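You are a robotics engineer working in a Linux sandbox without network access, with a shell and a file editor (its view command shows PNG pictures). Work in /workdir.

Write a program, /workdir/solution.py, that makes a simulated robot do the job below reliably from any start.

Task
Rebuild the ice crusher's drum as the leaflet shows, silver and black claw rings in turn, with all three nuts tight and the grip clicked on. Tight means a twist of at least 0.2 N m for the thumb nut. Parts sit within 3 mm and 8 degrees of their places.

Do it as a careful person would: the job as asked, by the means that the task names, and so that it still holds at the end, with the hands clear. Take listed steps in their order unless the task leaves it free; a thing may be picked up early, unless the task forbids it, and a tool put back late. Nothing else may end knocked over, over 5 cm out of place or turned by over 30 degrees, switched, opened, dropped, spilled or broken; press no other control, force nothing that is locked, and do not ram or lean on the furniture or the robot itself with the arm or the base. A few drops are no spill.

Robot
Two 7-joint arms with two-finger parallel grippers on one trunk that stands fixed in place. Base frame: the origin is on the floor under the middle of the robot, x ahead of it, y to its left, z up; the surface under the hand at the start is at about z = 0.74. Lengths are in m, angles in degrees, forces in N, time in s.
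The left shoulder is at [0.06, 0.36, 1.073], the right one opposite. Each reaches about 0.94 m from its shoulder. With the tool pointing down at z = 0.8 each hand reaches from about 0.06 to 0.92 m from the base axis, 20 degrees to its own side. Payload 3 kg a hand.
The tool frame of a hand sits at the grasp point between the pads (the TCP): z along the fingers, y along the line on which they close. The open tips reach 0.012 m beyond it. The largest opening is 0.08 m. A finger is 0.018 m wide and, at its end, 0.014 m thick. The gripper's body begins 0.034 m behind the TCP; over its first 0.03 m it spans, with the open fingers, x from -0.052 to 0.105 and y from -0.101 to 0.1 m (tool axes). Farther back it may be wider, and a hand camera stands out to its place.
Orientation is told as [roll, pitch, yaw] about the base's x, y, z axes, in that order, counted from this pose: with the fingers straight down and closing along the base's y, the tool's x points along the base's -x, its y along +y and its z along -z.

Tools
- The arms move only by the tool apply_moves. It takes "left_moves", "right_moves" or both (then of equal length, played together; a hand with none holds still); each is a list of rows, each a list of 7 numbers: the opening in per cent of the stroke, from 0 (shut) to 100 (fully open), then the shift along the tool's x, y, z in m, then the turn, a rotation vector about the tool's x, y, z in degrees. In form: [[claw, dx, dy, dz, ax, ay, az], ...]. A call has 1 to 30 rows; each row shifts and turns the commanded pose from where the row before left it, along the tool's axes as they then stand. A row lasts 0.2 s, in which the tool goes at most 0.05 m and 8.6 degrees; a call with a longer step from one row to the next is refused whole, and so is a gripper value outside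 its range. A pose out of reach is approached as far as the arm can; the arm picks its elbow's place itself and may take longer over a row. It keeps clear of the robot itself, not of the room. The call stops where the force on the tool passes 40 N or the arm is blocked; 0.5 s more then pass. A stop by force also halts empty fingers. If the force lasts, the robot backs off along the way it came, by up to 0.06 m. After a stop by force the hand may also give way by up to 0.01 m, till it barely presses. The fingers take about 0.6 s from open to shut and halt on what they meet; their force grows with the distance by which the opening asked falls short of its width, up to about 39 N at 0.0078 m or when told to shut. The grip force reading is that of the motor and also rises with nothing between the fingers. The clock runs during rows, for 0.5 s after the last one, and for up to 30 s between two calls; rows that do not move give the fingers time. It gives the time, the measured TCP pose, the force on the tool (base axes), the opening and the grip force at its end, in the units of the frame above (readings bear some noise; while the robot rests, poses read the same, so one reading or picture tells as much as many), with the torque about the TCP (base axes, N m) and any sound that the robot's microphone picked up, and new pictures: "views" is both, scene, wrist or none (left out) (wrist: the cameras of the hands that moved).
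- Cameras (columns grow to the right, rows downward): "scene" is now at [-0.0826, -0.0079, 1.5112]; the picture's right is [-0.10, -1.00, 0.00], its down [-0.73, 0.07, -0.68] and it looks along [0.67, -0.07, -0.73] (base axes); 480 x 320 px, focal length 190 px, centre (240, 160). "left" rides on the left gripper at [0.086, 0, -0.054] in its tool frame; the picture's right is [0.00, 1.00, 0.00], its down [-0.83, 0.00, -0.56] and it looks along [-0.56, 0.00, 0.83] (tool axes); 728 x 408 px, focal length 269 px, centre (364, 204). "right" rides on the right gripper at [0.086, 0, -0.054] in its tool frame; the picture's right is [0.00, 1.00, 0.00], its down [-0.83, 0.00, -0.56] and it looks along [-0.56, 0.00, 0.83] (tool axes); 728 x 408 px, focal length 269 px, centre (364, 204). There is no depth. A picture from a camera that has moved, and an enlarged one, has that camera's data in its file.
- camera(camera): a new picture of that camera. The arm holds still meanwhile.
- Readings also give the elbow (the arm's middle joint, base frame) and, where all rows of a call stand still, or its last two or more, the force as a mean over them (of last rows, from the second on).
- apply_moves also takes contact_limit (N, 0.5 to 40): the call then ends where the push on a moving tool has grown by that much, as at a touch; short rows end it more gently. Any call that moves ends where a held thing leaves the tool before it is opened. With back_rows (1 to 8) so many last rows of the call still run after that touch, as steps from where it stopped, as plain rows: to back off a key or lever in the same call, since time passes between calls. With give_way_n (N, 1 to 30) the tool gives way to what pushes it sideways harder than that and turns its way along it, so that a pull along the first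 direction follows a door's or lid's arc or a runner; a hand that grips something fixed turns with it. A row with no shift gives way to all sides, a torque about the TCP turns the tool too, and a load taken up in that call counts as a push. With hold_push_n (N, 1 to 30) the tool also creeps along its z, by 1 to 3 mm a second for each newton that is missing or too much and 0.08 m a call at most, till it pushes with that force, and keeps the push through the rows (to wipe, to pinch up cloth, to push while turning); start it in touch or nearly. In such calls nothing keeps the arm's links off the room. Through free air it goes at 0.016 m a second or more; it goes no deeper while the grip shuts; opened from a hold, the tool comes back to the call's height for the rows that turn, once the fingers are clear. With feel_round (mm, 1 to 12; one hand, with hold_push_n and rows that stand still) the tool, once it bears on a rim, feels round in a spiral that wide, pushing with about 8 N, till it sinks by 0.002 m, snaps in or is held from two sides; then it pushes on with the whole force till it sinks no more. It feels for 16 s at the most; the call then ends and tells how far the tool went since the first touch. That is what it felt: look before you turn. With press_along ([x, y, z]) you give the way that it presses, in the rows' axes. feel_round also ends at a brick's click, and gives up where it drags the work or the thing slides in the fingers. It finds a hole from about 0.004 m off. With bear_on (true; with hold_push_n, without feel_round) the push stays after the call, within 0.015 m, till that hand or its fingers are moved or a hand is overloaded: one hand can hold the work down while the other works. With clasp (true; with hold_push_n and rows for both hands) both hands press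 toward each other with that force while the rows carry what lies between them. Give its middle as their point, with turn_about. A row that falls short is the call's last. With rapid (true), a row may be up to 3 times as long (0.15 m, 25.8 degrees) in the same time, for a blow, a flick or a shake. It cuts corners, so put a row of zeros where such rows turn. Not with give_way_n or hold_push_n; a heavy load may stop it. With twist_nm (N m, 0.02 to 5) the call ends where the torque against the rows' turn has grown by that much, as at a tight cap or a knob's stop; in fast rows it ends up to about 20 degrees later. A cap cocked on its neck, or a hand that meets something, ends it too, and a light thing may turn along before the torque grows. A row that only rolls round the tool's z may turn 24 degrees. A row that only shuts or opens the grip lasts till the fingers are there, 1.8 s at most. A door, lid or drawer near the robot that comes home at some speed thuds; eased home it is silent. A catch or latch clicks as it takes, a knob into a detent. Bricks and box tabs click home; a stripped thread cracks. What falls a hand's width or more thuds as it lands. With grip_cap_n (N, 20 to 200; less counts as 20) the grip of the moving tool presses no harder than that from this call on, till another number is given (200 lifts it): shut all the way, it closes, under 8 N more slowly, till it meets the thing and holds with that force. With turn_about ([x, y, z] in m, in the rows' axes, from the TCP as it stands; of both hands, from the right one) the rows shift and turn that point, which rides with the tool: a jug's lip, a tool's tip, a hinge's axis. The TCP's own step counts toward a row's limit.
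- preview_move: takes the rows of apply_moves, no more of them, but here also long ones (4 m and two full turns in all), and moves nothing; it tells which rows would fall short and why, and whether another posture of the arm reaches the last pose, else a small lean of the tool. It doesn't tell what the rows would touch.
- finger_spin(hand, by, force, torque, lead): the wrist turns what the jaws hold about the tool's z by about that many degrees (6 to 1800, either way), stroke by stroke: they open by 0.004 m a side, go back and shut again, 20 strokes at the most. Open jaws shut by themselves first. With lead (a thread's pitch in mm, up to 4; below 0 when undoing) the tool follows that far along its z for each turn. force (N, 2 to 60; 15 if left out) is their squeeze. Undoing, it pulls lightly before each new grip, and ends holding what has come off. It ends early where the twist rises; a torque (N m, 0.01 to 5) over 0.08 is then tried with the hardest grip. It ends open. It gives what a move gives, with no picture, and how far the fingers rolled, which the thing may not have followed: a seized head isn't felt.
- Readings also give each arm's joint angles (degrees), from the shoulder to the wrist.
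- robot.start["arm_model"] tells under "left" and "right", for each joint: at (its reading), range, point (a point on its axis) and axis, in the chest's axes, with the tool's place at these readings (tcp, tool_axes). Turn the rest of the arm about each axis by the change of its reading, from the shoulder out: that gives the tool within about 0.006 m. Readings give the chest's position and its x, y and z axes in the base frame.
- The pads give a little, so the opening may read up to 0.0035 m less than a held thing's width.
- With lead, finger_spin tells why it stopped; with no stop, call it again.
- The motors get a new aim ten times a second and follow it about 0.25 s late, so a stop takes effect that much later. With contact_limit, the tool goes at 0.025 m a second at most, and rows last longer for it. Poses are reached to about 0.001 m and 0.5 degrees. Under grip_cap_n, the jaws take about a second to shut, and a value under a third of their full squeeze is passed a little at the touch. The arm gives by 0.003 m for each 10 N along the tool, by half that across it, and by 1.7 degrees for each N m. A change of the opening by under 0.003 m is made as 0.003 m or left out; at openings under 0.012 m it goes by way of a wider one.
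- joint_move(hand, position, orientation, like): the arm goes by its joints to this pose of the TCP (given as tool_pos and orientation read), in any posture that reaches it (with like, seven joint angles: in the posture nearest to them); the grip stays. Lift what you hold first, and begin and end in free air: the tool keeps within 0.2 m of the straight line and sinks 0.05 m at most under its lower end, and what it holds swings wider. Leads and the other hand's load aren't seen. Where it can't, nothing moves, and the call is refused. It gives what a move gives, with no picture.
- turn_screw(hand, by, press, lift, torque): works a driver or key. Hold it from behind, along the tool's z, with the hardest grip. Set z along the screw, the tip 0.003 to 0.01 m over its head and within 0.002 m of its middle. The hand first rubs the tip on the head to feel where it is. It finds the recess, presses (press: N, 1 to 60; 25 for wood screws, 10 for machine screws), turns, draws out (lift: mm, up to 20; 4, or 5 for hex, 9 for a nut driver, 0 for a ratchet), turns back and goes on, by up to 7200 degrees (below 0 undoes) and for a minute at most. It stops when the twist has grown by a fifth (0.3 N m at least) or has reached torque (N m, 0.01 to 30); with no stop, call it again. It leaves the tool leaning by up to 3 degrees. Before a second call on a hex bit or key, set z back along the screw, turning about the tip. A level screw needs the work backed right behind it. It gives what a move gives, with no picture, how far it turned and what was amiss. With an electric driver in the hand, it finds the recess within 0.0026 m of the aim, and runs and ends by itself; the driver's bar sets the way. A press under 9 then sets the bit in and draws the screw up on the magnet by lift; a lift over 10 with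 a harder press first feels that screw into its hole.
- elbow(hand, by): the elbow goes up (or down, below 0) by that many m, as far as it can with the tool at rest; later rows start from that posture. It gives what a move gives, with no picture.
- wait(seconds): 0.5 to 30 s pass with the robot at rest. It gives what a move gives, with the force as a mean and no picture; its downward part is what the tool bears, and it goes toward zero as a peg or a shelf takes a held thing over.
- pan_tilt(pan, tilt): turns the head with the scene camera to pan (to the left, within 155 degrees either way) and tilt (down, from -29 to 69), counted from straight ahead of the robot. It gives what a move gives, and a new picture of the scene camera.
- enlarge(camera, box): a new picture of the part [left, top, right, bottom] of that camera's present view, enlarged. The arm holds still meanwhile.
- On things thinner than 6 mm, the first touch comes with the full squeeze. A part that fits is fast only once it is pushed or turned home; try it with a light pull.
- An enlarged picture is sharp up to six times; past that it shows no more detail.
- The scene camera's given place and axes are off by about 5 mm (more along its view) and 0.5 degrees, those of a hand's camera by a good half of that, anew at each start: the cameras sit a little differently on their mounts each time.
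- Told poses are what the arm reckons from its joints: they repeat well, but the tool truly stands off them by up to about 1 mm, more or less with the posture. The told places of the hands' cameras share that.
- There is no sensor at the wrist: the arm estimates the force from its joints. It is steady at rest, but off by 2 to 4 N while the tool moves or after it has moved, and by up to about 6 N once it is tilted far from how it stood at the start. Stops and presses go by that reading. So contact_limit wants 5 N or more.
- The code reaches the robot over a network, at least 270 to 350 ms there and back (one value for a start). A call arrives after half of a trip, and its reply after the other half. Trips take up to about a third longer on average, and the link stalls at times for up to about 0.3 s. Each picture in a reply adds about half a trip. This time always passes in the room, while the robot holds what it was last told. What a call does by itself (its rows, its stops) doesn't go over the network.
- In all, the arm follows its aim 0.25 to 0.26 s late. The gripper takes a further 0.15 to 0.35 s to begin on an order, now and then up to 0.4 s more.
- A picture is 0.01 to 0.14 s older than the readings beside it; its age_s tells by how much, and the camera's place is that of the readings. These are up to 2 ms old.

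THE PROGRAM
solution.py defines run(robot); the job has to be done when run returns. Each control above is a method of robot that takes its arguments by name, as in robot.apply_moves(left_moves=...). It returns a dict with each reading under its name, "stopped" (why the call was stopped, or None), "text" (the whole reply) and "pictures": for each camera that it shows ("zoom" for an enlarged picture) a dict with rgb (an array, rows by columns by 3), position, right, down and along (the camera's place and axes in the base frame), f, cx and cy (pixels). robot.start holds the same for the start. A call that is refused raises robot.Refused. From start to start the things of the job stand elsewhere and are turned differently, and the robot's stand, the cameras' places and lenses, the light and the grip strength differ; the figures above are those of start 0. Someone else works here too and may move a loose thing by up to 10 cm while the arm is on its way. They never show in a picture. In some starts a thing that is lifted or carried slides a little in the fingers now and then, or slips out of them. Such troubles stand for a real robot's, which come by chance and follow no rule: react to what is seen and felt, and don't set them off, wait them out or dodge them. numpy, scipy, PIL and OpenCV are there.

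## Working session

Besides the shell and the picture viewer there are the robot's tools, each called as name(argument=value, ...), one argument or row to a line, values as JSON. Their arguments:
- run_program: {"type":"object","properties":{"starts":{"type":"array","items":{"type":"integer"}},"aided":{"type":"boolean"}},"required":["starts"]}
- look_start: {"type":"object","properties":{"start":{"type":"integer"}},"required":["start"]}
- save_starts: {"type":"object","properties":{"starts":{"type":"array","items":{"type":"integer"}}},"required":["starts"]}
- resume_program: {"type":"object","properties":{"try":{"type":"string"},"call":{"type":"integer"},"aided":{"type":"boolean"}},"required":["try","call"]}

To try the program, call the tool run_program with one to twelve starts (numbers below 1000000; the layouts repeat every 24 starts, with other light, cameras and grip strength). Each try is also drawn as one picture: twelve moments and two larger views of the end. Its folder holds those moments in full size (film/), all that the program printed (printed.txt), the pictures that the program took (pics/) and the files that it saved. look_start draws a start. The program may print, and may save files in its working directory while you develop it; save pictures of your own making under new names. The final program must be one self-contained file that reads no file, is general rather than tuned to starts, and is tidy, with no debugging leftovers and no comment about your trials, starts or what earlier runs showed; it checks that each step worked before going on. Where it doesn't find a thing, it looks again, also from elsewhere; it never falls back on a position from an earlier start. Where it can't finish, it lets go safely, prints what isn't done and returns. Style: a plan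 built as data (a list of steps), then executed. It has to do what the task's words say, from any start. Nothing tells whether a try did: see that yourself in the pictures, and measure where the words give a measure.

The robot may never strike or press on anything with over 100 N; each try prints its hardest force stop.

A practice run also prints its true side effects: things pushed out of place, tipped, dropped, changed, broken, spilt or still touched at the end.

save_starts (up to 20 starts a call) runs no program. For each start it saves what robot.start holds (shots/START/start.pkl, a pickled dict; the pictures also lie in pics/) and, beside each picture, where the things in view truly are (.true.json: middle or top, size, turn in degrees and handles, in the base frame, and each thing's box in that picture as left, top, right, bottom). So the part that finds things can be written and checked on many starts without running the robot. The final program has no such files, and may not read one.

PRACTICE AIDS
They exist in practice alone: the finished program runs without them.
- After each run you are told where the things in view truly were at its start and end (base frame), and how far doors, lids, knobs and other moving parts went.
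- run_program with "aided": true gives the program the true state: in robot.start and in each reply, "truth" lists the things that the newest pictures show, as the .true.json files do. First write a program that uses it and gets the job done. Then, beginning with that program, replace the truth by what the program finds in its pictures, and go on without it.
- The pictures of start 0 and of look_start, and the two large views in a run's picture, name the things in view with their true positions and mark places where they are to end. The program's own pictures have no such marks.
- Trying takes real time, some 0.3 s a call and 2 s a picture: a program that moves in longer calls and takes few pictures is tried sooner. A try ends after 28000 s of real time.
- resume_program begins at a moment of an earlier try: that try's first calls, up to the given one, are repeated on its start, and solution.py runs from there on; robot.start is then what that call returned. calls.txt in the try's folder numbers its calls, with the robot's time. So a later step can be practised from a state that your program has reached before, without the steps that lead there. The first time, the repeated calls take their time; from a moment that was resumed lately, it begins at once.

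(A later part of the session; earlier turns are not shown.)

run_program(
  starts=[0,1,2,3,5,6,7,8],
  aided=true,
)

```text
start 0: the program ran to its end; ended at 2040 s after 736 calls; force stops 1, the hardest at 45 N; side effects: none; picture: runs/020_start0/film.png
truly, at the start (base frame, m): silver claw ring middle [0.562, 0.31, 0.757], turned 13.0 degrees; comb piece middle [0.531, -0.25, 0.759], turned -66.0 degrees; black claw ring middle [0.668, 0.155, 0.759], turned -73.0 degrees; comb piece middle [0.54, -0.383, 0.759], turned 97.0 degrees; silver claw ring middle [0.815, 0.288, 0.759], turned -88.0 degrees; comb piece middle [0.668, -0.259, 0.759], turned -92.0 degrees; black claw ring middle [0.529, 0.167, 0.759], turned 13.0 degrees; comb piece middle [0.672, -0.332, 0.759], turned 99.0 degrees; silver claw ring middle [0.77, 0.155, 0.759], turned -22.0 degrees; comb piece middle [0.772, -0.259, 0.759], turned -86.0 degrees; black claw ring middle [0.693, 0.297, 0.759], turned 17.0 degrees; comb piece middle [0.77, -0.358, 0.759], turned -120.0 degrees; top plate middle [0.763, -0.179, 0.757], turned -90.0 degrees; brass bush middle [0.474, -0.076, 0.751], turned -75.0 degrees; crank arm middle [0.574, 0.0, 0.767], turned 149.0 degrees; thumb nut middle [0.602, -0.149, 0.758], turned 123.0 degrees
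truly, at the end (base frame, m): silver claw ring middle [0.708, -0.036, 0.829], turned -151.0 degrees; comb piece middle [0.707, -0.071, 0.773], turned -91.0 degrees; black claw ring middle [0.708, -0.036, 0.815], turned -90.0 degrees; comb piece middle [0.707, -0.071, 0.829], turned -92.0 degrees; silver claw ring middle [0.708, -0.036, 0.801], turned 90.0 degrees; comb piece middle [0.707, -0.071, 0.801], turned -91.0 degrees; black claw ring middle [0.708, -0.036, 0.787], turned 31.0 degrees; comb piece middle [0.707, -0.071, 0.815], turned -91.0 degrees; silver claw ring middle [0.708, -0.035, 0.773], turned -34.0 degrees; comb piece middle [0.707, -0.071, 0.787], turned -91.0 degrees; black claw ring middle [0.708, -0.035, 0.843], turned -150.0 degrees; comb piece middle [0.707, -0.071, 0.843], turned -91.0 degrees; top plate middle [0.707, -0.054, 0.855], turned -91.0 degrees; brass bush middle [0.708, -0.036, 0.862], turned 68.0 degrees; crank arm middle [0.709, 0.003, 0.888], turned -92.0 degrees; thumb nut middle [0.677, -0.082, 0.866], turned -108.0 degrees
69.63] spin -0 [  5.4  -15.43] in part [-3.62  6.27 27.06] lean 105 open 34 crowd 0.0
  inspect 0.73 [576.99 165.01 762.02  89.53  19.92  90.01] 
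   ! l 1847s [602.9 162.6 772.1] F [-1.7 -1.1  0.6] w 33.8 stopped in row 5 (left hand): the force on the tool changed by as much as was asked; the commanded pose now lies on the row's line, as far along as the tool got
   ! l 1848s [603.  162.5 772.1] F [-1.9 -1.1 -0.3] w 33.8 stopped in row 2 (left hand): the force on the tool changed by as much as was asked; the commanded pose now lies on the row's line, as far along as the tool got
grip: the fingers did not get hold of the part
  base 0.56 [707.94 -36.98 766.21   0.25  -0.13 -90.25]
  base 0.72 [707.31 -36.39 873.39  -0.91   0.67 -91.12]
  check 0.12 [-0.15 -0.11  0.83  0.34 -0.77  0.51]
survey 1899s [707.67 -36.83 766.22   0.     0.   -90.25] grip:2
1933s grip: left at [589.2  164.24 767.25] spin -0 [5.51 0.76] in part [ 1.29 -4.83 12.  ] lean 90 open 29 crowd 0.0
  inspect 0.64 [576.81 165.05 761.61 -89.44   6.35 -89.49] 
1937s grip: left at [603.8  164.46 769.07] spin -0 [  6.33 -15.54] in part [-0.   -7.24 27.06] lean 105 open 34 crowd 0.0
  inspect 0.76 [576.85 165.   762.04 -89.58  15.19 -89.78] 
1957s grip: left at [588.83 165.01 765.42] spin 0 [ 0.19 -0.4 ] in part [-0.85 -3.19 12.  ] lean 90 open 34 crowd 0.0
  inspect 0.62 [576.46 164.89 762.06 -89.52  14.48 -89.28] 
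  inhand 0.71 [-0.22 -0.48  0.87 -1.09  0.25  1.02] w 20.8
  inhand 0.80 [-0.21 -0.49 -0.72  0.83 -0.54  0.25] w 20.8
  inhand 0.86 [ 0.06 -0.06  0.34 -0.15  0.68  1.13] w 44.6
  inhand 0.73 [-0.02 -0.11  0.32 -0.2   0.55 -0.64] w 20.5
  base 0.76 [706.55 -37.06 766.65  -0.11   0.04 -90.57]
  base 0.82 [707.14 -37.32 873.59  -0.38   0.1  -91.54]
   ! r 2020s [709.8  43.7 919.3] F [0.6 0.2 2.8] w 20.5 stopped in row 7 (right hand): the force on the tool changed by as much as was asked; the commanded pose now lies on the row's line, as far along as the tool got
  on post at 118.8
   ! r 2030s [710.3  42.7 937.3] F [0.8 2.8 2. ] w 0.0 stopped in row 6 (right hand): the force on the tool changed by as much as was asked; the commanded pose now lies on the row's line, as far along as the tool got
   ! r 2033s [710.4  42.8 936. ] F [3.2 1.6 2.4] w 0.0 heard: snap stopped in row 9 (right hand): the force on the tool changed by as much as was asked; the commanded pose now lies on the row's line, as far along as the tool got
  check 0.83 [-0.08  0.44 -0.13  0.23 -0.1   0.83]
The drum is rebuilt.

start 1: the simulator could not run this start; take another

start 2: the program ran to its end; ended at 1819 s after 746 calls; force stops 4, the hardest at 44 N; side effects: none; picture: runs/020_start2/film.png
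truly, at the start (base frame, m): silver claw ring middle [0.548, 0.38, 0.759], turned 154.0 degrees; comb piece middle [0.52, -0.175, 0.76], turned 120.0 degrees; black claw ring middle [0.668, 0.255, 0.759], turned -73.0 degrees; comb piece middle [0.582, -0.073, 0.759], turned -94.0 degrees; silver claw ring middle [0.793, 0.393, 0.759], turned -120.0 degrees; comb piece middle [0.651, -0.148, 0.759], turned 9.0 degrees; black claw ring middle [0.549, 0.272, 0.759], turned -83.0 degrees; comb piece middle [0.681, -0.227, 0.759], turned 81.0 degrees; silver claw ring middle [0.77, 0.255, 0.759], turned -22.0 degrees; comb piece middle [0.772, -0.159, 0.759], turned -86.0 degrees; black claw ring middle [0.668, 0.355, 0.759], turned -5.0 degrees; comb piece middle [0.774, -0.231, 0.759], turned -93.0 degrees; top plate middle [0.763, -0.079, 0.757], turned -90.0 degrees; brass bush middle [0.596, -0.239, 0.763], turned -158.0 degrees; crank arm middle [0.504, 0.172, 0.765], turned 18.0 degrees; thumb nut middle [0.452, -0.012, 0.746], turned -102.0 degrees
truly, at the end (base frame, m): silver claw ring middle [0.708, 0.064, 0.801], turned 30.0 degrees; comb piece middle [0.708, 0.028, 0.829], turned -91.0 degrees; black claw ring middle [0.708, 0.064, 0.787], turned -89.0 degrees; comb piece middle [0.708, 0.028, 0.773], turned -90.0 degrees; silver claw ring middle [0.709, 0.064, 0.829], turned 89.0 degrees; comb piece middle [0.708, 0.028, 0.787], turned -90.0 degrees; black claw ring middle [0.708, 0.064, 0.815], turned -90.0 degrees; comb piece middle [0.708, 0.029, 0.843], turned -90.0 degrees; silver claw ring middle [0.708, 0.064, 0.773], turned -34.0 degrees; comb piece middle [0.708, 0.028, 0.815], turned -91.0 degrees; black claw ring middle [0.708, 0.064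, 0.843], turned -150.0 degrees; comb piece middle [0.708, 0.029, 0.801], turned -90.0 degrees; top plate middle [0.708, 0.047, 0.855], turned -90.0 degrees; brass bush middle [0.709, 0.065, 0.862], turned -151.0 degrees; crank arm middle [0.502, 0.172, 0.764], turned 19.0 degrees; thumb nut middle [0.678, 0.017, 0.866], turned 42.0 degrees
 grip:9 nut:-13
1550s crank: left at [726.73 170.03 768.05] spin 175 [-25.34 -26.46] in part [ 0.    6.5  32.75] lean 60 open 29 crowd 16.0
  inspect 0.62 [ 757.21  160.3   761.7    90.17  -18.73 -101.53] 
   ! l 1565s [721.6 171.4 775.6] F [-1.6 -2.   2.3] w 28.5 stopped in row 4 (left hand): the force on the tool passed its limit at 40 N (the readings are from after the stop); the commanded pose is now the measured one
   ! l 1567s [722.6 171.8 775.6] F [-0.4 -2.1  0.8] w 28.5 stopped in row 1 (left hand): the force on the tool changed by as much as was asked; the commanded pose now lies on the row's line, as far along as the tool got
crank: the fingers did not get hold of the part
  base 0.80 [708.23  63.74 765.57  -0.07  -0.04 -90.09]
  check 0.16 [-0.33 -0.09  3.34  0.26 -0.26  0.27]
survey 1637s [708.3   63.79 765.58   0.     0.   -90.09] cran:26 grip:10 nut:-1
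1671s crank: left at [726.63 169.53 768.01] spin 174 [-22.17 -26.43] in part [ 0.    6.5  32.75] lean 60 open 29 crowd 25.4
  inspect 0.72 [ 757.09  160.44  761.83   90.09  -16.73 -101.48] 
   ! l 1689s [723.2 171.8 774.3] F [-0.9 -2.   0.4] w 28.5 stopped in row 6 (left hand): the force on the tool passed its limit at 40 N (the readings are from after the stop); the commanded pose is now the measured one
   ! l 1690s [723.1 171.6 774.3] F [-1.8 -2.9  0. ] w 28.5 stopped in row 1 (left hand): the force on the tool changed by as much as was asked; the commanded pose now lies on the row's line, as far along as the tool got
crank: the fingers did not get hold of the part
  base 0.79 [708.25  63.69 765.5   -0.04  -0.03 -90.1 ]
  check 0.15 [-0.05  0.16  5.52 -0.11 -0.26 -0.35]
survey 1762s [708.28  63.73 765.51   0.     0.   -90.1 ] cran:28 nut:0 grip:0
1795s crank: left at [730.8  171.23 767.07] spin -11 [-32.33   6.15] in part [-1.94  7.24 29.  ] lean 90 open 29 crowd 21.6
  inspect 0.74 [ 756.91  160.83  762.21   90.11  -18.46 -101.5 ] 
   ! l 1808s [731.  177.9 778.3] F [-0.7 -1.3  1.4] w 28.5 stopped in row 5 (left hand): the force on the tool changed by as much as was asked; the commanded pose now lies on the row's line, as far along as the tool got
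   ! l 1809s [730.6 177.4 778.3] F [-1.1 -1.   1.2] w 28.5 stopped in row 2 (left hand): the force on the tool changed by as much as was asked; the commanded pose now lies on the row's line, as far along as the tool got
crank: the fingers did not get hold of the part
Stopped: the crank could not be put in place. Not done: crank, thumb nut, grip.

start 3: the program ran to its end; ended at 2469 s after 896 calls; force stops 1, the hardest at 42 N; side effects: none; picture: runs/020_start3/film.png
truly, at the start (base frame, m): silver claw ring middle [0.512, 0.333, 0.757], turned -105.0 degrees; comb piece middle [0.545, -0.239, 0.759], turned -111.0 degrees; black claw ring middle [0.661, 0.251, 0.759], turned -178.0 degrees; comb piece middle [0.511, -0.327, 0.751], turned -123.0 degrees; silver claw ring middle [0.817, 0.308, 0.759], turned -167.0 degrees; comb piece middle [0.483, -0.01, 0.747], turned -131.0 degrees; black claw ring middle [0.554, 0.229, 0.759], turned 102.0 degrees; comb piece middle [0.641, -0.249, 0.759], turned -70.0 degrees; silver claw ring middle [0.763, 0.17, 0.759], turned -107.0 degrees; comb piece middle [0.738, -0.218, 0.759], turned 104.0 degrees; black claw ring middle [0.645, 0.346, 0.759], turned -37.0 degrees; comb piece middle [0.774, -0.281, 0.759], turned -93.0 degrees; top plate middle [0.763, -0.129, 0.757], turned -90.0 degrees; brass bush middle [0.528, -0.157, 0.763], turned 173.0 degrees; crank arm middle [0.657, 0.113, 0.767], turned 157.0 degrees; thumb nut middle [0.461, -0.095, 0.746], turned 29.0 degrees
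truly, at the end (base frame, m): silver claw ring middle [0.709, 0.015, 0.829], turned -150.0 degrees; comb piece middle [0.709, -0.02, 0.773], turned -91.0 degrees; black claw ring middle [0.709, 0.015, 0.787], turned 149.0 degrees; comb piece middle [0.708, -0.02, 0.843], turned -91.0 degrees; silver claw ring middle [0.709, 0.015, 0.801], turned 149.0 degrees; comb piece middle [0.708, -0.02, 0.815], turned -90.0 degrees; black claw ring middle [0.709, 0.016, 0.815], turned 90.0 degrees; comb piece middle [0.708, -0.021, 0.829], turned -91.0 degrees; silver claw ring middle [0.709, 0.016, 0.773], turned -150.0 degrees; comb piece middle [0.709, -0.021, 0.801], turned -91.0 degrees; black claw ring middle [0.709, 0.016, 0.843], turned -31.0 degrees; comb piece middle [0.709, -0.021, 0.787], turned -90.0 degrees; top plate middle [0.709, -0.002, 0.855], turned -91.0 degrees; brass bush middle [0.709, 0.016, 0.862], turned -130.0 degrees; crank arm middle [0.71, 0.055, 0.888], turned -92.0 degrees; thumb nut middle [0.678, -0.031, 0.865], turned 52.0 degrees
e first touch: [-0.0013, 0.0011, -0.0048] stopped in row 8 (right hand): it sank and bears again, or is held from two sides; the commanded pose is now the measured one
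   push 10 {'feel_round': 2} [711.1  14.2 915.1] -> [708.9  15.4 910.1] [-1.7  1.9  0.2] the right tool went since the first touch: [-0.0013, 0.0011, -0.0048] stopped in row 8 (right hand): it sank and bears again, or is held from two sides; the commanded pose is now the measured one
   ! short r 1854s [708.9  15.4 910.1   0.2   0.4  74.9] goal [708.9   15.4  905.66   0.2    0.4   74.9 ] [ 23.7  47.2   9.3  71.7  -7.9  62.1 -41.1] 
  on post at 130.4
   spin 1920s [708.9  16.  907.5] [0.2, -0.01, 0.02] fingers rolled: 1050.0 strokes: 7
   spin 1983s [709.   15.5 903.9] [-0.24, -0.29, 0.08] fingers rolled: 900.0 strokes: 6
   spin 2008s [709.2  15.6 903. ] [-0.12, -0.05, 0.04] fingers rolled: 135.0 strokes: 3 stopped: the twist at the wrist rose to the torque asked for
   spin 2052s [708.9  14.4 903.2] [0.14, 0.0, 0.16] fingers rolled: 450.0 strokes: 4
  check 0.76 [-0.48  0.37 -2.07  0.13 -0.41 -1.22]
grip: no grip for it is to be seen
  base 0.90 [709.7   16.21 765.31   0.02   0.07 -90.4 ]
  base 0.83 [709.58  16.16 872.86   0.07   0.82 -91.58]
  check 0.15 [-0.27  0.44 -0.63  0.64  0.48  0.62]
survey 2105s [709.67  16.13 765.3    0.     0.   -90.4 ] grip:-3
grip: there is no way to take the grip
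  base 0.73 [709.57  16.12 765.14   0.     0.09 -90.37]
  base 0.81 [709.43  16.17 872.83  -0.01   0.77 -91.63]
  check 0.14 [-0.14  0.09 -0.27  0.17  0.66 -0.85]
survey 2187s [709.56  16.02 765.13   0.     0.   -90.37] grip:3
grip: there is no way to take the grip
  base 0.76 [709.45  16.36 765.01   0.01   0.12 -90.4 ]
  base 0.81 [709.29  16.32 872.59   0.02   0.81 -91.6 ]
  check 0.15 [-0.01 -0.14  0.38  0.17  0.82 -0.23]
survey 2275s [709.43  16.24 764.99   0.     0.   -90.4 ] grip:0
grip: there is no way to take the grip
  base 0.59 [709.82  16.02 765.43   0.02   0.08 -90.39]
  base 0.81 [709.62  16.16 872.87   0.08   0.84 -91.63]
  check 0.16 [ 0.44  0.07  0.23  0.42 -0.14 -0.06]
survey 2354s [709.79  15.94 765.42   0.     0.   -90.39] 
grip: no grip for it is to be seen
  base 0.84 [709.41  16.06 765.05  -0.01   0.08 -90.38]
  base 0.83 [709.22  16.26 872.67  -0.26   0.79 -91.68]
  check 0.14 [-0.21 -0.53  2.75 -1.64 -0.1   0.03]
survey 2434s [709.42  15.97 765.04   0.     0.   -90.38] grip:2
grip: there is no way to take the grip
Stopped: the grip could not be put in place. Not done: grip.

start 5: the program ran to its end; ended at 1228 s after 657 calls; force stops 0; side effects: none; picture: runs/020_start5/film.png
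truly, at the start (base frame, m): silver claw ring middle [0.508, 0.395, 0.756], turned -160.0 degrees; comb piece middle [0.562, -0.159, 0.759], turned -87.0 degrees; black claw ring middle [0.668, 0.255, 0.759], turned -73.0 degrees; comb piece middle [0.53, -0.233, 0.759], turned 56.0 degrees; silver claw ring middle [0.77, 0.355, 0.759], turned -56.0 degrees; comb piece middle [0.677, -0.247, 0.759], turned -92.0 degrees; black claw ring middle [0.578, 0.237, 0.759], turned 178.0 degrees; comb piece middle [0.49, -0.059, 0.747], turned 12.0 degrees; silver claw ring middle [0.77, 0.255, 0.759], turned -22.0 degrees; comb piece middle [0.772, -0.159, 0.759], turned -86.0 degrees; black claw ring middle [0.668, 0.355, 0.759], turned -5.0 degrees; comb piece middle [0.774, -0.231, 0.759], turned -93.0 degrees; top plate middle [0.763, -0.079, 0.757], turned -90.0 degrees; brass bush middle [0.488, -0.15, 0.751], turned 49.0 degrees; crank arm middle [0.523, 0.153, 0.767], turned -166.0 degrees; thumb nut middle [0.526, 0.061, 0.758], turned 18.0 degrees
truly, at the end (base frame, m): silver claw ring middle [0.709, 0.065, 0.829], turned 90.0 degrees; comb piece middle [0.709, 0.03, 0.773], turned -90.0 degrees; black claw ring middle [0.708, 0.065, 0.815], turned -89.0 degrees; comb piece middle [0.709, 0.03, 0.815], turned -89.0 degrees; silver claw ring middle [0.709, 0.066, 0.801], turned -88.0 degrees; comb piece middle [0.709, 0.03, 0.829], turned -90.0 degrees; black claw ring middle [0.709, 0.065, 0.787], turned -150.0 degrees; comb piece middle [0.49, -0.059, 0.747], turned 12.0 degrees; silver claw ring middle [0.708, 0.066, 0.773], turned -90.0 degrees; comb piece middle [0.709, 0.03, 0.787], turned -89.0 degrees; black claw ring middle [0.708, 0.065, 0.843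], turned -151.0 degrees; comb piece middle [0.708, 0.029, 0.801], turned -89.0 degrees; top plate middle [0.763, -0.078, 0.757], turned -90.0 degrees; brass bush middle [0.488, -0.15, 0.751], turned 49.0 degrees; crank arm middle [0.523, 0.153, 0.767], turned -166.0 degrees; thumb nut middle [0.526, 0.061, 0.758], turned 18.0 degrees
en 80 crowd 10.3
  inspect 0.74 [502.93 -54.92 739.91   0.19   0.1   11.48] 
   ! r 963s [503.3 -55.1 764.6] F [0.7 1.  0.4] w 80.0 stopped in row 4 (right hand): the force on the tool changed by as much as was asked; the commanded pose now lies on the row's line, as far along as the tool got
   ! r 964s [503.3 -55.1 764.5] F [-0.8  1.2  1.9] w 80.0 stopped in row 2 (right hand): the force on the tool changed by as much as was asked; the commanded pose now lies on the row's line, as far along as the tool got
comb 6: the fingers did not get hold of the part
  base 0.61 [709.04  65.71 765.62   0.1   -0.23 -89.61]
  check 0.31 [-0.81 -0.22  0.24 -0.27  1.1  -0.2 ]
survey 1040s [708.93  65.95 765.65   0.     0.   -89.61] top :39 bush:24 nut:20 cran:16 nut:8 grip:7 comb:5 nut:-18
1040s comb 6: right at [499.69 -55.77 754.17] spin -168 [  3.15 -14.51] in part [-1.81  0.   13.76] lean 15 open 80 crowd 5.1
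  inspect 0.91 [502.77 -55.09 740.44   0.02  -0.09  11.67] 
   ! r 1084s [499.3 -56.5 762.5] F [-3.6  0.5  2.9] w 80.0 stopped in row 5 (right hand): the force on the tool changed by as much as was asked; the commanded pose now lies on the row's line, as far along as the tool got
   ! r 1085s [499.2 -56.4 762.7] F [-0.9  1.8 -0.3] w 80.0 stopped in row 1 (right hand): the force on the tool changed by as much as was asked; the commanded pose now lies on the row's line, as far along as the tool got
comb 6: the fingers did not get hold of the part
  base 0.67 [709.17  65.74 765.38   0.17  -0.24 -89.58]
  check 0.27 [-0.71 -0.41  1.12 -0.33  0.96 -0.24]
survey 1165s [708.98  66.   765.41   0.     0.   -89.58] top :36 bush:35 cran:14 nut:13 comb:13 nut:6 grip:3 nut:-1
1198s comb 6: right at [495.   -22.06 753.63] spin 102 [-43.85  -9.27] in part [ 0.   33.72 13.72] lean 45 open 23 crowd 13.8
  inspect 0.75 [501.95 -55.18 740.77   0.03  -0.21  11.67] 
   ! r 1215s [492.9 -10.  766.8] F [ 0.   0.  -0.3] w 23.0 stopped in row 5 (right hand): the force on the tool changed by as much as was asked; the commanded pose now lies on the row's line, as far along as the tool got
   ! r 1217s [493.1 -10.1 767. ] F [-0.3 -0.6  1.3] w 23.0 stopped in row 2 (right hand): the force on the tool changed by as much as was asked; the commanded pose now lies on the row's line, as far along as the tool got
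comb 6: the fingers did not get hold of the part
Stopped: the comb 6 could not be put in place. Not done: comb 6, top plate, bush, first rod nut, second rod nut, crank, thumb nut, grip.

start 6: the simulator could not run this start; take another

start 7: the program did not end by itself; ended at 53 s after 42 calls; force stops 0; side effects: none; picture: runs/020_start7/film.png
truly, at the start (base frame, m): silver claw ring middle [0.599, 0.218, 0.759], turned 158.0 degrees; comb piece middle [0.568, -0.103, 0.759], turned -62.0 degrees; black claw ring middle [0.718, 0.105, 0.759], turned -73.0 degrees; comb piece middle [0.53, -0.38, 0.747], turned 96.0 degrees; silver claw ring middle [0.873, 0.222, 0.758], turned 163.0 degrees; comb piece middle [0.512, -0.279, 0.747], turned 8.0 degrees; black claw ring middle [0.625, 0.081, 0.759], turned 99.0 degrees; comb piece middle [0.643, -0.391, 0.759], turned 62.0 degrees; silver claw ring middle [0.82, 0.105, 0.759], turned -22.0 degrees; comb piece middle [0.822, -0.309, 0.759], turned -86.0 degrees; black claw ring middle [0.718, 0.205, 0.759], turned -5.0 degrees; comb piece middle [0.759, -0.414, 0.759], turned 85.0 degrees; top plate middle [0.813, -0.229, 0.757], turned -90.0 degrees; brass bush middle [0.65, -0.174, 0.763], turned 10.0 degrees; crank arm middle [0.639, -0.013, 0.767], turned -29.0 degrees; thumb nut middle [0.69, -0.294, 0.758], turned -71.0 degrees
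truly, at the end (base frame, m): silver claw ring middle [0.599, 0.218, 0.759], turned 158.0 degrees; comb piece middle [0.568, -0.103, 0.759], turned -62.0 degrees; black claw ring middle [0.718, 0.105, 0.759], turned -73.0 degrees; comb piece middle [0.53, -0.38, 0.747], turned 96.0 degrees; silver claw ring middle [0.873, 0.222, 0.758], turned 163.0 degrees; comb piece middle [0.512, -0.279, 0.747], turned 8.0 degrees; black claw ring middle [0.625, 0.081, 0.759], turned 99.0 degrees; comb piece middle [0.643, -0.391, 0.759], turned 62.0 degrees; silver claw ring middle [0.82, 0.105, 0.759], turned -22.0 degrees; comb piece middle [0.822, -0.309, 0.759], turned -86.0 degrees; black claw ring middle [0.718, 0.205, 0.759], turned -5.0 degrees; comb piece middle [0.759, -0.414, 0.759], turned 85.0 degrees; top plate middle [0.813, -0.229, 0.757], turned -90.0 degrees; brass bush middle [0.65, -0.174, 0.763], turned 10.0 degrees; crank arm middle [0.639, -0.013, 0.767], turned -29.0 degrees; thumb nut middle [0.69, -0.294, 0.758], turned -71.0 degrees
mount left [-0.15 -1.16  2.14  0.09  0.29  0.01] 0.80
mount right [-0.71  1.44 -3.07 -0.07  0.02  0.04] 0.85

start 8: the program ran to its end; ended at 1706 s after 457 calls; force stops 1, the hardest at 46 N; side effects: none; picture: runs/020_start8/film.png
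truly, at the start (base frame, m): silver claw ring middle [0.566, 0.205, 0.759], turned -90.0 degrees; comb piece middle [0.584, -0.225, 0.759], turned -178.0 degrees; black claw ring middle [0.673, 0.065, 0.759], turned 82.0 degrees; comb piece middle [0.454, -0.273, 0.747], turned -29.0 degrees; silver claw ring middle [0.816, 0.23, 0.759], turned 4.0 degrees; comb piece middle [0.454, -0.373, 0.747], turned 26.0 degrees; black claw ring middle [0.554, 0.055, 0.759], turned 121.0 degrees; comb piece middle [0.642, -0.377, 0.759], turned 72.0 degrees; silver claw ring middle [0.77, 0.105, 0.759], turned -22.0 degrees; comb piece middle [0.775, -0.21, 0.759], turned -73.0 degrees; black claw ring middle [0.673, 0.241, 0.759], turned -31.0 degrees; comb piece middle [0.745, -0.393, 0.759], turned 176.0 degrees; top plate middle [0.675, -0.219, 0.757], turned -178.0 degrees; brass bush middle [0.619, -0.138, 0.763], turned 169.0 degrees; crank arm middle [0.577, -0.054, 0.767], turned -121.0 degrees; thumb nut middle [0.554, -0.367, 0.758], turned 81.0 degrees
truly, at the end (base frame, m): silver claw ring middle [0.708, -0.085, 0.8], turned 150.0 degrees; comb piece middle [0.708, -0.121, 0.786], turned -90.0 degrees; black claw ring middle [0.707, -0.085, 0.787], turned 88.0 degrees; comb piece middle [0.707, -0.121, 0.828], turned -90.0 degrees; silver claw ring middle [0.708, -0.085, 0.828], turned -150.0 degrees; comb piece middle [0.708, -0.121, 0.772], turned -90.0 degrees; black claw ring middle [0.707, -0.085, 0.814], turned 150.0 degrees; comb piece middle [0.707, -0.121, 0.814], turned -90.0 degrees; silver claw ring middle [0.707, -0.085, 0.773], turned -90.0 degrees; comb piece middle [0.707, -0.121, 0.842], turned -90.0 degrees; black claw ring middle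 [0.708, -0.086, 0.842], turned 150.0 degrees; comb piece middle [0.708, -0.121, 0.8], turned -90.0 degrees; top plate middle [0.708, -0.103, 0.854], turned -90.0 degrees; brass bush middle [0.707, -0.085, 0.861], turned 175.0 degrees; crank arm middle [0.714, -0.046, 0.887], turned -99.0 degrees; thumb nut middle [0.678, -0.132, 0.865], turned 92.0 degrees
1.7] [0.06, -0.12, 0.01] fingers rolled: 900.0 strokes: 6
   spin 1254s [ 677.  -132.5  871.7] [-0.01, -0.01, -0.2] fingers rolled: 184.0 strokes: 4 stopped: the twist at the wrist rose to the torque asked for
   spin 1284s [ 676.3 -132.5  870.2] [0.08, -0.1, 0.03] fingers rolled: 188.0 strokes: 4 stopped: the twist at the wrist rose to the torque asked for
  check 0.81 [-0.16  0.27 -0.08 -0.58  0.01 -0.73]
1286s crank: right at [556.61 -86.27 767.44] spin 59 [0.6 0.4] in part [ 0.  0. 14.] lean 0 open 36 crowd 0.0
  inspect 0.84 [ 556.39  -86.25  752.17    0.09   -0.07 -121.39] 
  inhand 0.76 [ 0.63  0.22  0.72 -0.05  0.08 -0.51] w 22.6
  base 0.72 [707.42 -84.81 765.18   0.07  -0.39 -89.33]
  on post at 108.9
  check 0.47 [ 0.72 -0.    0.84  0.61 -0.41  0.02]
1309s thumb nut: right at [ 477.77 -148.46  755.81] spin -7 [-0.12 -0.08] in part [ 0.  0. 14.] lean 0 open 34 crowd 0.1
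  inspect 0.84 [ 477.98 -147.53  739.39    0.16    0.39    6.25] 
  inhand 0.83 [ 0.63 -0.29  0.9  -0.05 -0.06 -1.58] w 25.5
  base 0.74 [706.71 -84.88 765.88  -0.15  -0.29 -89.36]
   ! r 1333s [707.3 -85.3 913.2] F [-1.1 -0.5 -1.1] w 25.5 stopped in row 4 (right hand): the force on the tool changed by as much as was asked; the commanded pose now lies on the row's line, as far along as the tool got
  on post at 134.1
   spin 1398s [707.6 -84.8 910.4] [0.05, -0.12, -0.09] fingers rolled: 1050.0 strokes: 7
   spin 1463s [707.8 -84.8 905.6] [0.05, 0.06, 0.06] fingers rolled: 900.0 strokes: 6
   spin 1508s [707.5 -85.2 904.8] [0.0, -0.03, -0.2] fingers rolled: 364.0 strokes: 5 stopped: the twist at the wrist rose to the torque asked for
   spin 1543s [707.5 -84.8 905.1] [-0.1, -0.1, -0.18] fingers rolled: 450.0 strokes: 4
  check 0.30 [-0.12  0.05  0.39  0.55 -0.76 -0.05]
thumb nut: it is not on its seat
  base 0.62 [706.6  -83.68 765.62   0.05  -0.03 -89.37]
  check 0.81 [ 0.02  0.39 -1.68 -0.4  -0.29 -0.06]
   spin 1574s [707.1 -84.7 904.4] [-0.06, 0.24, -0.16] fingers rolled: 1.0 strokes: 2 stopped: the twist at the wrist rose to the torque asked for
   spin 1619s [707.7 -84.9 904.9] [-0.05, -0.09, -0.2] fingers rolled: 450.0 strokes: 4
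  check 0.76 [ 0.13  0.43 -1.93 -0.45 -0.46  1.03]
grip: there is no way to take the grip
grip: the crank's pin is not to be seen
grip: the crank's pin is not to be seen
grip: the crank's pin is not to be seen
grip: the crank's pin is not to be seen
grip: the crank's pin is not to be seen
Stopped: the grip could not be put in place. Not done: grip.
```

```bash
cd /workdir; free -m; nproc; cat /sys/fs/cgroup/memory.max /sys/fs/cgroup/memory.events 2>/dev/null; ls runs | tail -10; ls runs/020_start7 runs/020_start1; tail -5 runs/020_start7/calls.txt; cat runs/020_start7/printed.txt; df -h /workdir; du -sh runs
```

```text
               total        used        free      shared  buff/cache   available
Mem:            3984         346        3014          13         845        3638
Swap:              0           0           0
2
018_start4
019_start4
020_start0
020_start1
020_start2
020_start3
020_start5
020_start6
020_start7
020_start8
runs/020_start1:
d001_pads.jpg
d002_pads.jpg
d003_views.pkl
pics
printed.txt
solution.py

runs/020_start7:
calls.txt
d001_pads.jpg
d002_pads.jpg
d003_views.pkl
film
film.png
pics
printed.txt
solution.py
38 48.7 s camera
39 50.4 s apply_moves
40 50.7 s camera
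41 52.2 s apply_moves
42 52.5 s camera
mount left [-0.15 -1.16  2.14  0.09  0.29  0.01] 0.80
mount right [-0.71  1.44 -3.07 -0.07  0.02  0.04] 0.85
Filesystem      Size  Used Avail Use% Mounted on
/dev/vda        252G  3.4G   78G   5% /
1.9G	runs
```

```bash
cd /workdir && cat src/e_find.py; sed -n 90,210p src/a_geom.py
```

```text
# ---------------------------------------------------------------- finding parts

TABLE, MAT, NEST = 0.740, 0.012, 0.011
CELL, LEVEL, BINS = 1.25 * MM, 4 * MM, 8
LEVEL_POSE, UPSIDE_DOWN, ON_SIDE = np.eye(4), turn("x", 180), turn("x", 90)


def tilts(degrees, directions):
    return [turn("z", a) @ turn("x", d) @ turn("z", -a) for d in degrees for a in directions]


class Kind:
    """A sort of part.

    period is its symmetry about its own axis, lies lists the ways it may rest with the likelier ones first,
    twins are turns that a picture may confuse with the true pose, and tint bounds its colour against the mat's,
    as log2 of red to green, blue to green, and green.
    """

    def __init__(self, name, shape, period, sure, tint, lies, twins=()):
        self.name, self.shape, self.period, self.sure, self.lies = name, shape, period, sure, lies
        self.tint, self.twins = np.array(tint).T, [LEVEL_POSE, *twins]
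        self.stencils = {}

    def stencil(self, stage):
        """For each lie: its pose, edge points seen from above with their directions, inner points and spins."""
        if stage not in self.stencils:
            self.stencils[stage] = [self._stencil(lie) for lie in self.lies[stage]]
        return self.stencils[stage]

    def _stencil(self, lie):
        shape = self.shape
        T = shift(*-put(lie, shape.middle)) @ lie
        T = shift(z=-put(T, shape.points)[:, 2].min()) @ T
        index = shape.outline(put(inv(T), (0.01, 0.013, 10.0)))
        points, tangents = put(T, shape.points[index]), shape.tangents[index] @ T[:3, :3].T
        keep = (np.abs(tangents[:, 2]) < 0.8) & (points[:, 2] < 45 * MM)
        points, directions = points[keep], np.arctan2(tangents[keep, 1], tangents[keep, 0])
        reach = np.linalg.norm(points[:, :2], axis=1).max()
        chosen = scattered(np.c_[points / reach, np.cos(2 * directions), np.sin(2 * directions)], 48)
        inner = put(T, shape.bulk)
        inner = inner[inner[:, 2] < 25 * MM]
        period = self.period if abs(lie[2, 2]) > 0.999 else 360
        spins = np.linspace(0, period, int(np.ceil(np.radians(period) * reach / (2.6 * MM))), endpoint=False)
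        return T, points[chosen], directions[chosen], inner[np.linspace(0, len(inner) - 1, 14).astype(int)[1:-1]], spins


def about(at, T):
    return shift(*at) @ T @ inv(shift(*at))


ROUND, EIGHT_WAYS = 1e-3, range(0, 360, 45)
METAL, TEAL = [(-0.1, 0.6), (-0.6, 0.2), (-1.3, 2)], [(-1.2, -0.1), (-0.4, 0.1), (-3, -0.2)]
SILVER, BLACK = ring_shape(30), ring_shape(0)
STAND = Kind("base", BASE, 360, 1.0, TEAL, [[LEVEL_POSE], [], []],
             [about(BASE.middle, turn("z", a)) for a in (-6, -3, 3, 6, 174, 177, 180, 183, 186)])
PLATE = Kind("top plate", plate_shape(), 360, 1.1, TEAL, [[LEVEL_POSE], tilts([14], EIGHT_WAYS), []])
CRANK = Kind("crank", crank_shape(), 360, 1.05, METAL,
             [[LEVEL_POSE], tilts([9], (90, 270)) + tilts([18], EIGHT_WAYS), tilts([90], (0, 180))])
COMB = Kind("comb", comb_shape(), 360, 1.2, METAL, [[LEVEL_POSE], tilts([18], EIGHT_WAYS), [UPSIDE_DOWN, turn("y", 90)]],
            [turn("z", 180), about((0, 0, 0.007), UPSIDE_DOWN)])
RING = Kind("ring", BLACK, 60, 0.85, [(-0.3, 0.9), (-0.9, 0.5), (-6, 2)],
            [[LEVEL_POSE], tilts([18], (0, 30)), [UPSIDE_DOWN] + tilts([158], (0, 30))])
NUT = Kind("nut", nut_shape(), ROUND, 1.4, [(0.8, 5), (-1, 0.5), (-4, 1)], [[LEVEL_POSE], tilts([25, 45, 65], [0]), [ON_SIDE]])
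BUSH = Kind("bush", bush_shape(), ROUND, 1.35, [(0, 1.3), (-3, -0.15), (-2.5, 2)],
            [[LEVEL_POSE, UPSIDE_DOWN], tilts([25, 45, 135, 155], [0]), tilts([70, 90], [0])],
            [about((0, 0, 0.002), UPSIDE_DOWN)])
GRIP = Kind("grip", grip_shape(), ROUND, 1.05, [(-0.4, 0.7), (-0.7, 0.4), (-7, -0.6)],
            [[ON_SIDE], tilts([68, 112], [0]), [LEVEL_POSE, UPSIDE_DOWN]], [about((0, 0, 0.02), UPSIDE_DOWN)])


class Sheet:
    """A view's edge directions and colours, laid out on level planes above the table."""

    def __init__(self, view):
        self.view, self.rim = view, int(0.1 / CELL)
        axes = [view.eye[0] + np.arange(-0.16, 0.30, CELL), view.eye[1] + np.arange(-0.28, 0.28, CELL)]
        self.spots = np.stack(np.meshgrid(*axes, indexing="ij"), -1)
        self.planes, self.tints = {}, {}

    def pixels(self, level):
        height = np.full((*self.spots.shape[:2], 1), TABLE + MAT / 2 + level * LEVEL)
        return self.view.project(np.concatenate([self.spots, height], -1))

    def edges(self, level):
        if level not in self.planes:
            pixels = self.pixels(level)
            field = edge_field(sample(self.view.smooth(0.7), pixels), 0.7) * self.view.within(pixels)[..., None]
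            self.planes[level] = [np.pad((100 * field @ np.float32([np.cos(a), -np.sin(a)])).astype(np.int16), self.rim)
                                  for a in np.arange(BINS) * 2 * np.pi / BINS]
        return self.planes[level]

    def tinted(self, kind):
        if kind not in self.tints:
            colours = sample(self.view.colours, self.pixels(2))
            fits = ((colours > kind.tint[0]) & (colours < kind.tint[1])).all(2)
            self.tints[kind] = np.pad(200 * (fits.astype(np.int16) - 1), self.rim)
        return self.tints[kind]

    def matches(self, kind, stage, most):
        """The best places, as (score, pose), for this kind in the lies of one stage."""
        rows, columns = self.spots.shape[:2]
        best, which, poses = np.zeros((rows, columns), np.int16), np.zeros((rows, columns), np.int16), []
        for lie, points, directions, inner, spins in kind.stencil(stage):
            planes = [self.edges(level) for level in np.rint(points[:, 2] / LEVEL).astype(int)]
            for spin in spins:
                spun = turn("z", spin)
                cells = np.rint(put(spun, np.vstack([points, inner]))[:, :2] / CELL).astype(int) + self.rim
                bins = np.rint((directions + np.radians(spin)) / np.pi * BINS).astype(int) % BINS
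                layers = [plane[k] for plane, k in zip(planes, bins)] + [self.tinted(kind)] * len(inner)
                total = np.zeros_like(best)
                for layer, (i, j) in zip(layers, cells):
                    total += layer[i:i + rows, j:j + columns]
                which[total > best] = len(poses)
                np.maximum(best, total, out=best)
                poses.append(spun @ lie)
        found = []
        while len(found) < most and best.max() > 700:
            i, j = np.unravel_index(best.argmax(), best.shape)
            found.append((best[i, j] / 4800, shift(*self.spots[i, j], TABLE + MAT / 2) @ poses[which[i, j]]))
            cv2.circle(best, (int(j), int(i)), int(12 * MM / CELL), 0, -1)
        return found


class Part:
    """A part as it was seen."""

    def __init__(self, kind, T, shape=None, merit=0.0):
        self.kind, self.pose, self.shape, self.merit, self.darkest = kind, T, shape or kind.shape, merit, 0.0

    @property
    def middle(self):
        return put(self.pose, self.shape.middle)

    def shade(self, view):
        """How bright a ring's claws are against the mat."""
        claws = ngon(0.021, 6, 27 + 30 * (self.shape is SILVER)) @ np.eye(2, 3) + 0.004 * UP
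        return np.median(sample(view.colours, view.project(put(self.pose, claws)))[:, 2])

    def dye(self, black):
        """Make this a black or a silver ring: their claws stand differently to the bore."""
        shape = BLACK if black else SILVER
        if shape is not self.shape:
            self.pose, self.shape = self.pose @ turn("z", 30), shape

    def points(self):
        return put(self.pose, np.vstack([self.shape.bulk, self.shape.points[::5]]))

    def overlaps(self, other):
        if np.linalg.norm(self.middle - other.middle) > self.shape.radius + other.shape.radius:
            return False
        distances = cKDTree(other.points()[:, :2]).query(self.points()[:, :2])[0]
        return (distances < (NEST if other.kind is STAND else 2 * MM)).mean() > (0.7 if other.kind is STAND else 0.3)


def clear_views(views, point):
    """The views that show the point, the nearest first."""
    showing = [view for view in views if view.within(view.project(point), 15) and not view.blocked(point[None])[0]]
    return sorted(showing, key=lambda view: np.linalg.norm(view.eye - point))


def levelled(shape, T):
    """T turned about the shape's middle till its axis is upright or level, whichever is nearer."""
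    axis = T[:3, 2]
    aim = unit(axis * (1, 1, 0) if abs(axis[2]) < 0.7 else axis * UP)
    return about(put(T, shape.middle), pose(Rotation.align_vectors([aim], [axis])[0].as_matrix())) @ T


def best_lie(shape, starts, views, ranges, reaches, may_tilt=True):
    """The best fit from any of the starts. A tilted pose has to fit clearly better than a level one."""
    def fitted(T, tilt):
        start = aligned(shape, T, views, ranges, step=reaches[0] / 2.5)
        return Fit(shape, start, views, spread(5, tilt, 6, ranges[2] + 1), reaches, most=200)

    free = max((fitted(T, 7 if may_tilt else 0.4) for T in starts), key=lambda fit: fit.score)
    level = levelled(shape, free.pose)
    if apart(level, free.pose)[1] > 16:
        return free
    return max(fitted(level, 0.4), free, key=lambda fit: fit.score - 0.05 * (fit is free))


def confirmed(kind, T, likeness, views):
    """The part that a match stands for, with its pose fitted to the nearest views; None if they don't bear it out."""
    shape, showing = kind.shape, clear_views(views, put(T, kind.shape.middle))
    if len(showing) < 2:
        return None
    views = [showing[0], *showing[1:5][-2:]]
    fit = best_lie(shape, [T @ twin for twin in kind.twins], views, (6, 6, 8), (3, 2, 1.2), kind is not STAND)
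    foot = put(fit.pose, shape.points)[:, 2].min()
    if fit.score < 0.45 or not TABLE - 6 * MM < foot < TABLE + MAT + 7 * MM:
        return None
    part = Part(kind, fit.pose, merit=fit.score + likeness)
    if kind is RING:
        part.darkest = min(part.shade(view) for view in showing[:8])
    return part


def find_parts(views, wanted, known=()):
    """Up to the wanted number of each kind, apart from the known parts. Odd lies are tried only where needed."""
    sheets, candidates, found = [Sheet(view) for view in views[1::2]], [], []
    for stage, penalty in enumerate((0.0, 0.05, 0.25)):
        for kind, count in wanted.items():
            sure = [part for part in found if part.merit > 0]
            if sum(part.kind is kind for part in sure) >= count:
                continue
            matches = [match for sheet in sheets for match in sheet.matches(kind, stage, count + 2)]
            tries = 3 * count + 3
            for likeness, T in sorted(matches, key=lambda match: -match[0]):
                if tries and not any(Part(kind, T).overlaps(other) for other in [*sure, *known]):
                    part, tries = confirmed(kind, T, likeness - kind.sure - penalty, views), tries - 1
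                    candidates += [part] if part else []
                    sure += [part] if part and part.merit > 0 else []
            found = []
            for part in sorted(candidates, key=lambda p: -p.merit):
                room = sum(other.kind is part.kind for other in found) < wanted[part.kind]
                if room and not any(part.overlaps(other) for other in [*found, *known]):
                    found.append(part)
    return found


def on_blue(view, pixels):
    return (np.abs(sample(view.colours, pixels)) < (0.13, 0.13, 0.9)).all(-1)


def find_mat(views):
    """Points that cover the top of the mat."""
    spots = np.stack(np.meshgrid(np.arange(0.2, 1.1, 2 * MM), np.arange(-0.7, 0.7, 2 * MM), [TABLE + MAT]), -1)[:, :, 0]
    blue, seen = np.zeros(spots.shape[:2]), np.zeros(spots.shape[:2])
    for view in views:
        pixels = view.project(spots)
        near = view.within(pixels) & (np.linalg.norm(spots - view.eye, axis=2) < 0.46)
        blue += near & on_blue(view, pixels)
        seen += near
    mask = cv2.morphologyEx((blue > 0.5 * seen).astype(np.uint8), cv2.MORPH_OPEN, np.ones((7, 7), np.uint8))
    outlines = cv2.findContours(mask, cv2.RETR_EXTERNAL, cv2.CHAIN_APPROX_SIMPLE)[0]
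    if outlines:
        mask[:] = 0
        cv2.fillPoly(mask, [np.rint(cv2.boxPoints(cv2.minAreaRect(max(outlines, key=cv2.contourArea)))).astype(np.int32)], 1)
    return spots[mask > 0]


def stereo(first, second, parts):
    """Points of whatever stands up from the table in two neighbouring views, less the parts and the fingers."""
    if put(inv(first.camera), second.eye)[0] < 0:
        first, second = second, first
    lens = np.array([[first.f, 0, first.centre[0]], [0, first.f, first.centre[1]], [0, 0, 1]])
    between, size = inv(second.camera) @ first.camera, tuple(int(n) for n in first.size)
    *frames, depths = cv2.stereoRectify(lens, None, lens, None, size, between[:3, :3].copy(), between[:3, 3:].copy())[:5]
    maps = [cv2.initUndistortRectifyMap(lens, None, frames[k], frames[k + 2], size, cv2.CV_32FC1) for k in (0, 1)]
    pair = [cv2.copyMakeBorder(cv2.remap(cv2.GaussianBlur(view.rgb, (0, 0), 0.7), *grid, cv2.INTER_LINEAR),
                               0, 0, 144, 0, cv2.BORDER_CONSTANT) for view, grid in zip((first, second), maps)]
    matcher = cv2.StereoSGBM_create(16, 128, 5, P1=600, P2=3600, disp12MaxDiff=1, uniquenessRatio=15,
                                    speckleWindowSize=50, speckleRange=1, mode=cv2.STEREO_SGBM_MODE_HH)
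    disparity = matcher.compute(*pair)[:, 144:].astype(np.float32) / 16
    points = put(first.camera, cv2.reprojectImageTo3D(disparity, depths)[disparity >= 16] @ frames[0])
    points = points[(points[:, 2] > TABLE + MAT + 5 * MM) & (np.linalg.norm(points - first.eye, axis=1) < 0.48)]
    for view in (first, second):
        known = np.zeros(first.size[::-1], np.uint8)
        for things, width in ((view.blocks, 25), ([(part.shape, part.pose) for part in parts], 13)):
            pixels = view.project(np.vstack([put(T, np.vstack([shape.bulk, shape.points])) for shape, T in things]))
            marks = np.zeros_like(known)
            marks[tuple(pixels[view.within(pixels, 0)].astype(int).T[::-1])] = 1
            known |= cv2.dilate(marks, np.ones((width, width), np.uint8))
        points = points[view.within(view.project(points))]
        column, row = view.project(points).astype(int).T
        points = points[known[row, column] == 0]
    return points


def find_clutter(pairs, parts, mat, cell=5 * MM):
    """Points on everything else that stands on the table. The mat's own smooth face gives only false ones."""
    seen = [np.unique(np.floor(stereo(*pair, parts) / cell), axis=0, return_counts=True) for pair in pairs]
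    clouds = [(cells[counts >= 3] + 0.5) * cell for cells, counts in seen]
    points = np.unique(np.vstack(clouds), axis=0)
    witnesses = sum(cKDTree(cloud).query(points)[0] < 2.5 * cell for cloud in clouds if len(cloud))
    neighbours = cKDTree(points).query_ball_point(points, 4 * cell, return_length=True)
    see_through = sum(view.within(view.project(points)) & on_blue(view, view.project(points)) for view, _ in pairs)
    off_mat = cKDTree(mat[:, :2]).query(points[:, :2])[0] > cell
    return points[off_mat & (see_through < 2) & ((witnesses >= 2) & (neighbours >= 6) | (neighbours >= 30))]
    rise_mm = shift_mm if rise_mm is None else rise_mm
    spin = tilt if spin is None else spin
    return np.r_[np.array([shift_mm, shift_mm, rise_mm]) * MM, np.radians([tilt, tilt, spin])]


# ---------------------------------------------------------------- shapes (drawn in mm)

def ngon(radius, sides=40, phase=0.0, at=(0, 0)):
    a = np.radians(phase + np.arange(sides) * 360.0 / sides)
    return np.c_[np.cos(a), np.sin(a)] * radius + at


def rounded(corners):
    """Outline through corners (x, y, radius), counter-clockwise."""
    corners, points = np.array(corners, float), []
    for before, here, after in zip(np.roll(corners, 1, 0), corners, np.roll(corners, -1, 0)):
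        a, b, radius = unit(before[:2] - here[:2]), unit(after[:2] - here[:2]), here[2]
        if radius == 0:
            points.append(here[:2])
            continue
        half = np.arccos(a @ b) / 2
        centre = here[:2] + unit(a + b) * radius / np.sin(half)
        first, last = (heading(here[:2] + d * radius / np.tan(half) - centre) for d in (a, b))
        arc = np.radians(first + np.linspace(0, 1, 8) * wrap(last - first))
        points += list(centre + radius * np.c_[np.cos(arc), np.sin(arc)])
    return np.array(points)


def box(x0, x1, y0, y1, radius=0):
    return rounded([(x1, y0, radius), (x1, y1, radius), (x0, y1, radius), (x0, y0, radius)])


def prism(outline, z0, z1):
    return [(z0, np.array(outline, float)), (z1, np.array(outline, float))]


def lathe(profile, sides=40, phase=0.0, at=(0, 0)):
    return [(z, ngon(radius, sides, phase, at)) for z, radius in profile]


class Shape:
    """A rigid part: lofted solids less lofted holes. It knows its edges and what it fills."""

    def __init__(self, solids, holes=(), cell=0.4, spacing=0.8, blank=()):
        self.cell = cell * MM
        corners = np.vstack([np.c_[o, np.full(len(o), z)] for s in [*solids, *blank] for z, o in s]) * MM
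        self.low, self.high = corners.min(0), corners.max(0)
        self.middle = (self.low + self.high) / 2
        self.radius = np.linalg.norm(corners - self.middle, axis=1).max()
        self.origin = self.low - 2 * self.cell
        self.grid = np.zeros(np.ceil((self.high - self.origin) / self.cell).astype(int)[::-1] + 3, np.uint8)
        for lofts, value in ((solids, 1), (blank, 1), (holes, 0)):
            for loft in lofts:
                self._paint(loft, value)
        rows = np.vstack([self._edges(s, 1, spacing) for s in solids] + [self._edges(h, -1, spacing) for h in holes])
        points, normals = rows[:, :3] * MM, rows[:, 6:12].reshape(-1, 2, 3)
        outside = ~self.fills(points + unit(normals.sum(1)) * 1.8 * self.cell)
        rows = rows[outside]
        self.points, self.tangents = rows[:, :3] * MM, rows[:, 3:6]
        self.sides = rows[:, 6:12].reshape(-1, 2, 3)
        self.sharp = (self.sides[:, 0] * self.sides[:, 1]).sum(1) < SHARP
        self.core = self.grid
        for axis in range(3):
            self.core = self.core & np.roll(self.core, 1, axis) & np.roll(self.core, -1, axis)
        stride = max(1, round(2.0 / cell))
        self.bulk = np.argwhere(self.core[::stride, ::stride, ::stride])[:, ::-1] * stride * self.cell + self.origin

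    def _paint(self, loft, value):
        for k in range(len(self.grid)):
            z = (self.origin[2] + k * self.cell) / MM
            for (z0, a), (z1, b) in zip(loft, loft[1:]):
                if z0 <= z <= z1 and z1 > z0:
                    outline = ((a + (b - a) * (z - z0) / (z1 - z0)) * MM - self.origin[:2]) / self.cell
                    cv2.fillPoly(self.grid[k], [np.round(outline * 16).astype(np.int32)], value, shift=4)

    @staticmethod
    def _edges(loft, sign, spacing):
        """Rows of point, tangent and the normals of the two faces that meet there."""
        levels = np.array([np.c_[o, np.full(len(o), z)] for z, o in loft])
        ahead = np.roll(levels, -1, 1)
        faces = sign * unit(np.cross(ahead[:-1] - levels[:-1], levels[1:] - levels[:-1]))
        cap = np.broadcast_to(UP, levels[:1].shape)
        bands = np.concatenate([-cap, faces, cap])
        starts, ends, left, right = (np.vstack([a.reshape(-1, 3), b.reshape(-1, 3)]) for a, b in (
            (levels, levels[:-1]), (ahead, levels[1:]), (bands[:-1], faces), (bands[1:], np.roll(faces, 1, 1))))
        counts = np.maximum(1, np.round(np.linalg.norm(ends - starts, axis=1) / spacing)).astype(int)
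        edge = np.repeat(np.arange(len(counts)), counts)
        along = np.concatenate([(np.arange(n) + 0.5) / n for n in counts])[:, None]
        run = (ends - starts)[edge]
        rows = np.c_[starts[edge] + along * run, unit(run), left[edge], right[edge]]
        return rows if sign > 0 else rows[(left * right).sum(1)[edge] < SHARP]

    def corners(self, margin):
        return np.stack(np.meshgrid(*zip(self.low - margin, self.high + margin)), -1).reshape(-1, 3)

    def fills(self, points, grid=None):
        grid = self.grid if grid is None else grid
        index = np.rint((points - self.origin) / self.cell).astype(np.int32)
        index = np.clip(index, 0, np.array(grid.shape[::-1]) - 1)
        return grid[index[..., 2], index[..., 1], index[..., 0]] > 0

    def hides(self, points, eye):
        """Which of the points this shape hides from the eye; all in its own frame."""
        rays = unit(eye - points)
        safe = np.where(np.abs(rays) < 1e-9, 1e-9, rays)
        a, b = (self.low - points) / safe, (self.high - points) / safe
        near, far = np.maximum(np.minimum(a, b).max(1), self.cell), np.maximum(a, b).min(1)
        hidden, hit = np.zeros(len(points), bool), far > near
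        if hit.any():
            steps = int(min(110, (far - near)[hit].max() / self.cell / 1.5 + 2))
            depth = near[hit, None] + (far - near)[hit, None] * np.linspace(0, 1, steps)
            hidden[hit] = self.fills(points[hit, None] + rays[hit, None] * depth[..., None], self.core).any(1)
        return hidden

    def outline(self, eye):
        """Indices of the edge points that show from the eye."""
        facing = (self.sides * unit(eye - self.points)[:, None]).sum(2)
        front = facing > 0
        shown = np.flatnonzero((front[:, 0] != front[:, 1]) | (self.sharp & front.all(1)))
        return shown[~self.hides(self.points[shown] + unit(self.sides[shown].sum(1)) * self.cell / 2, eye)]
```

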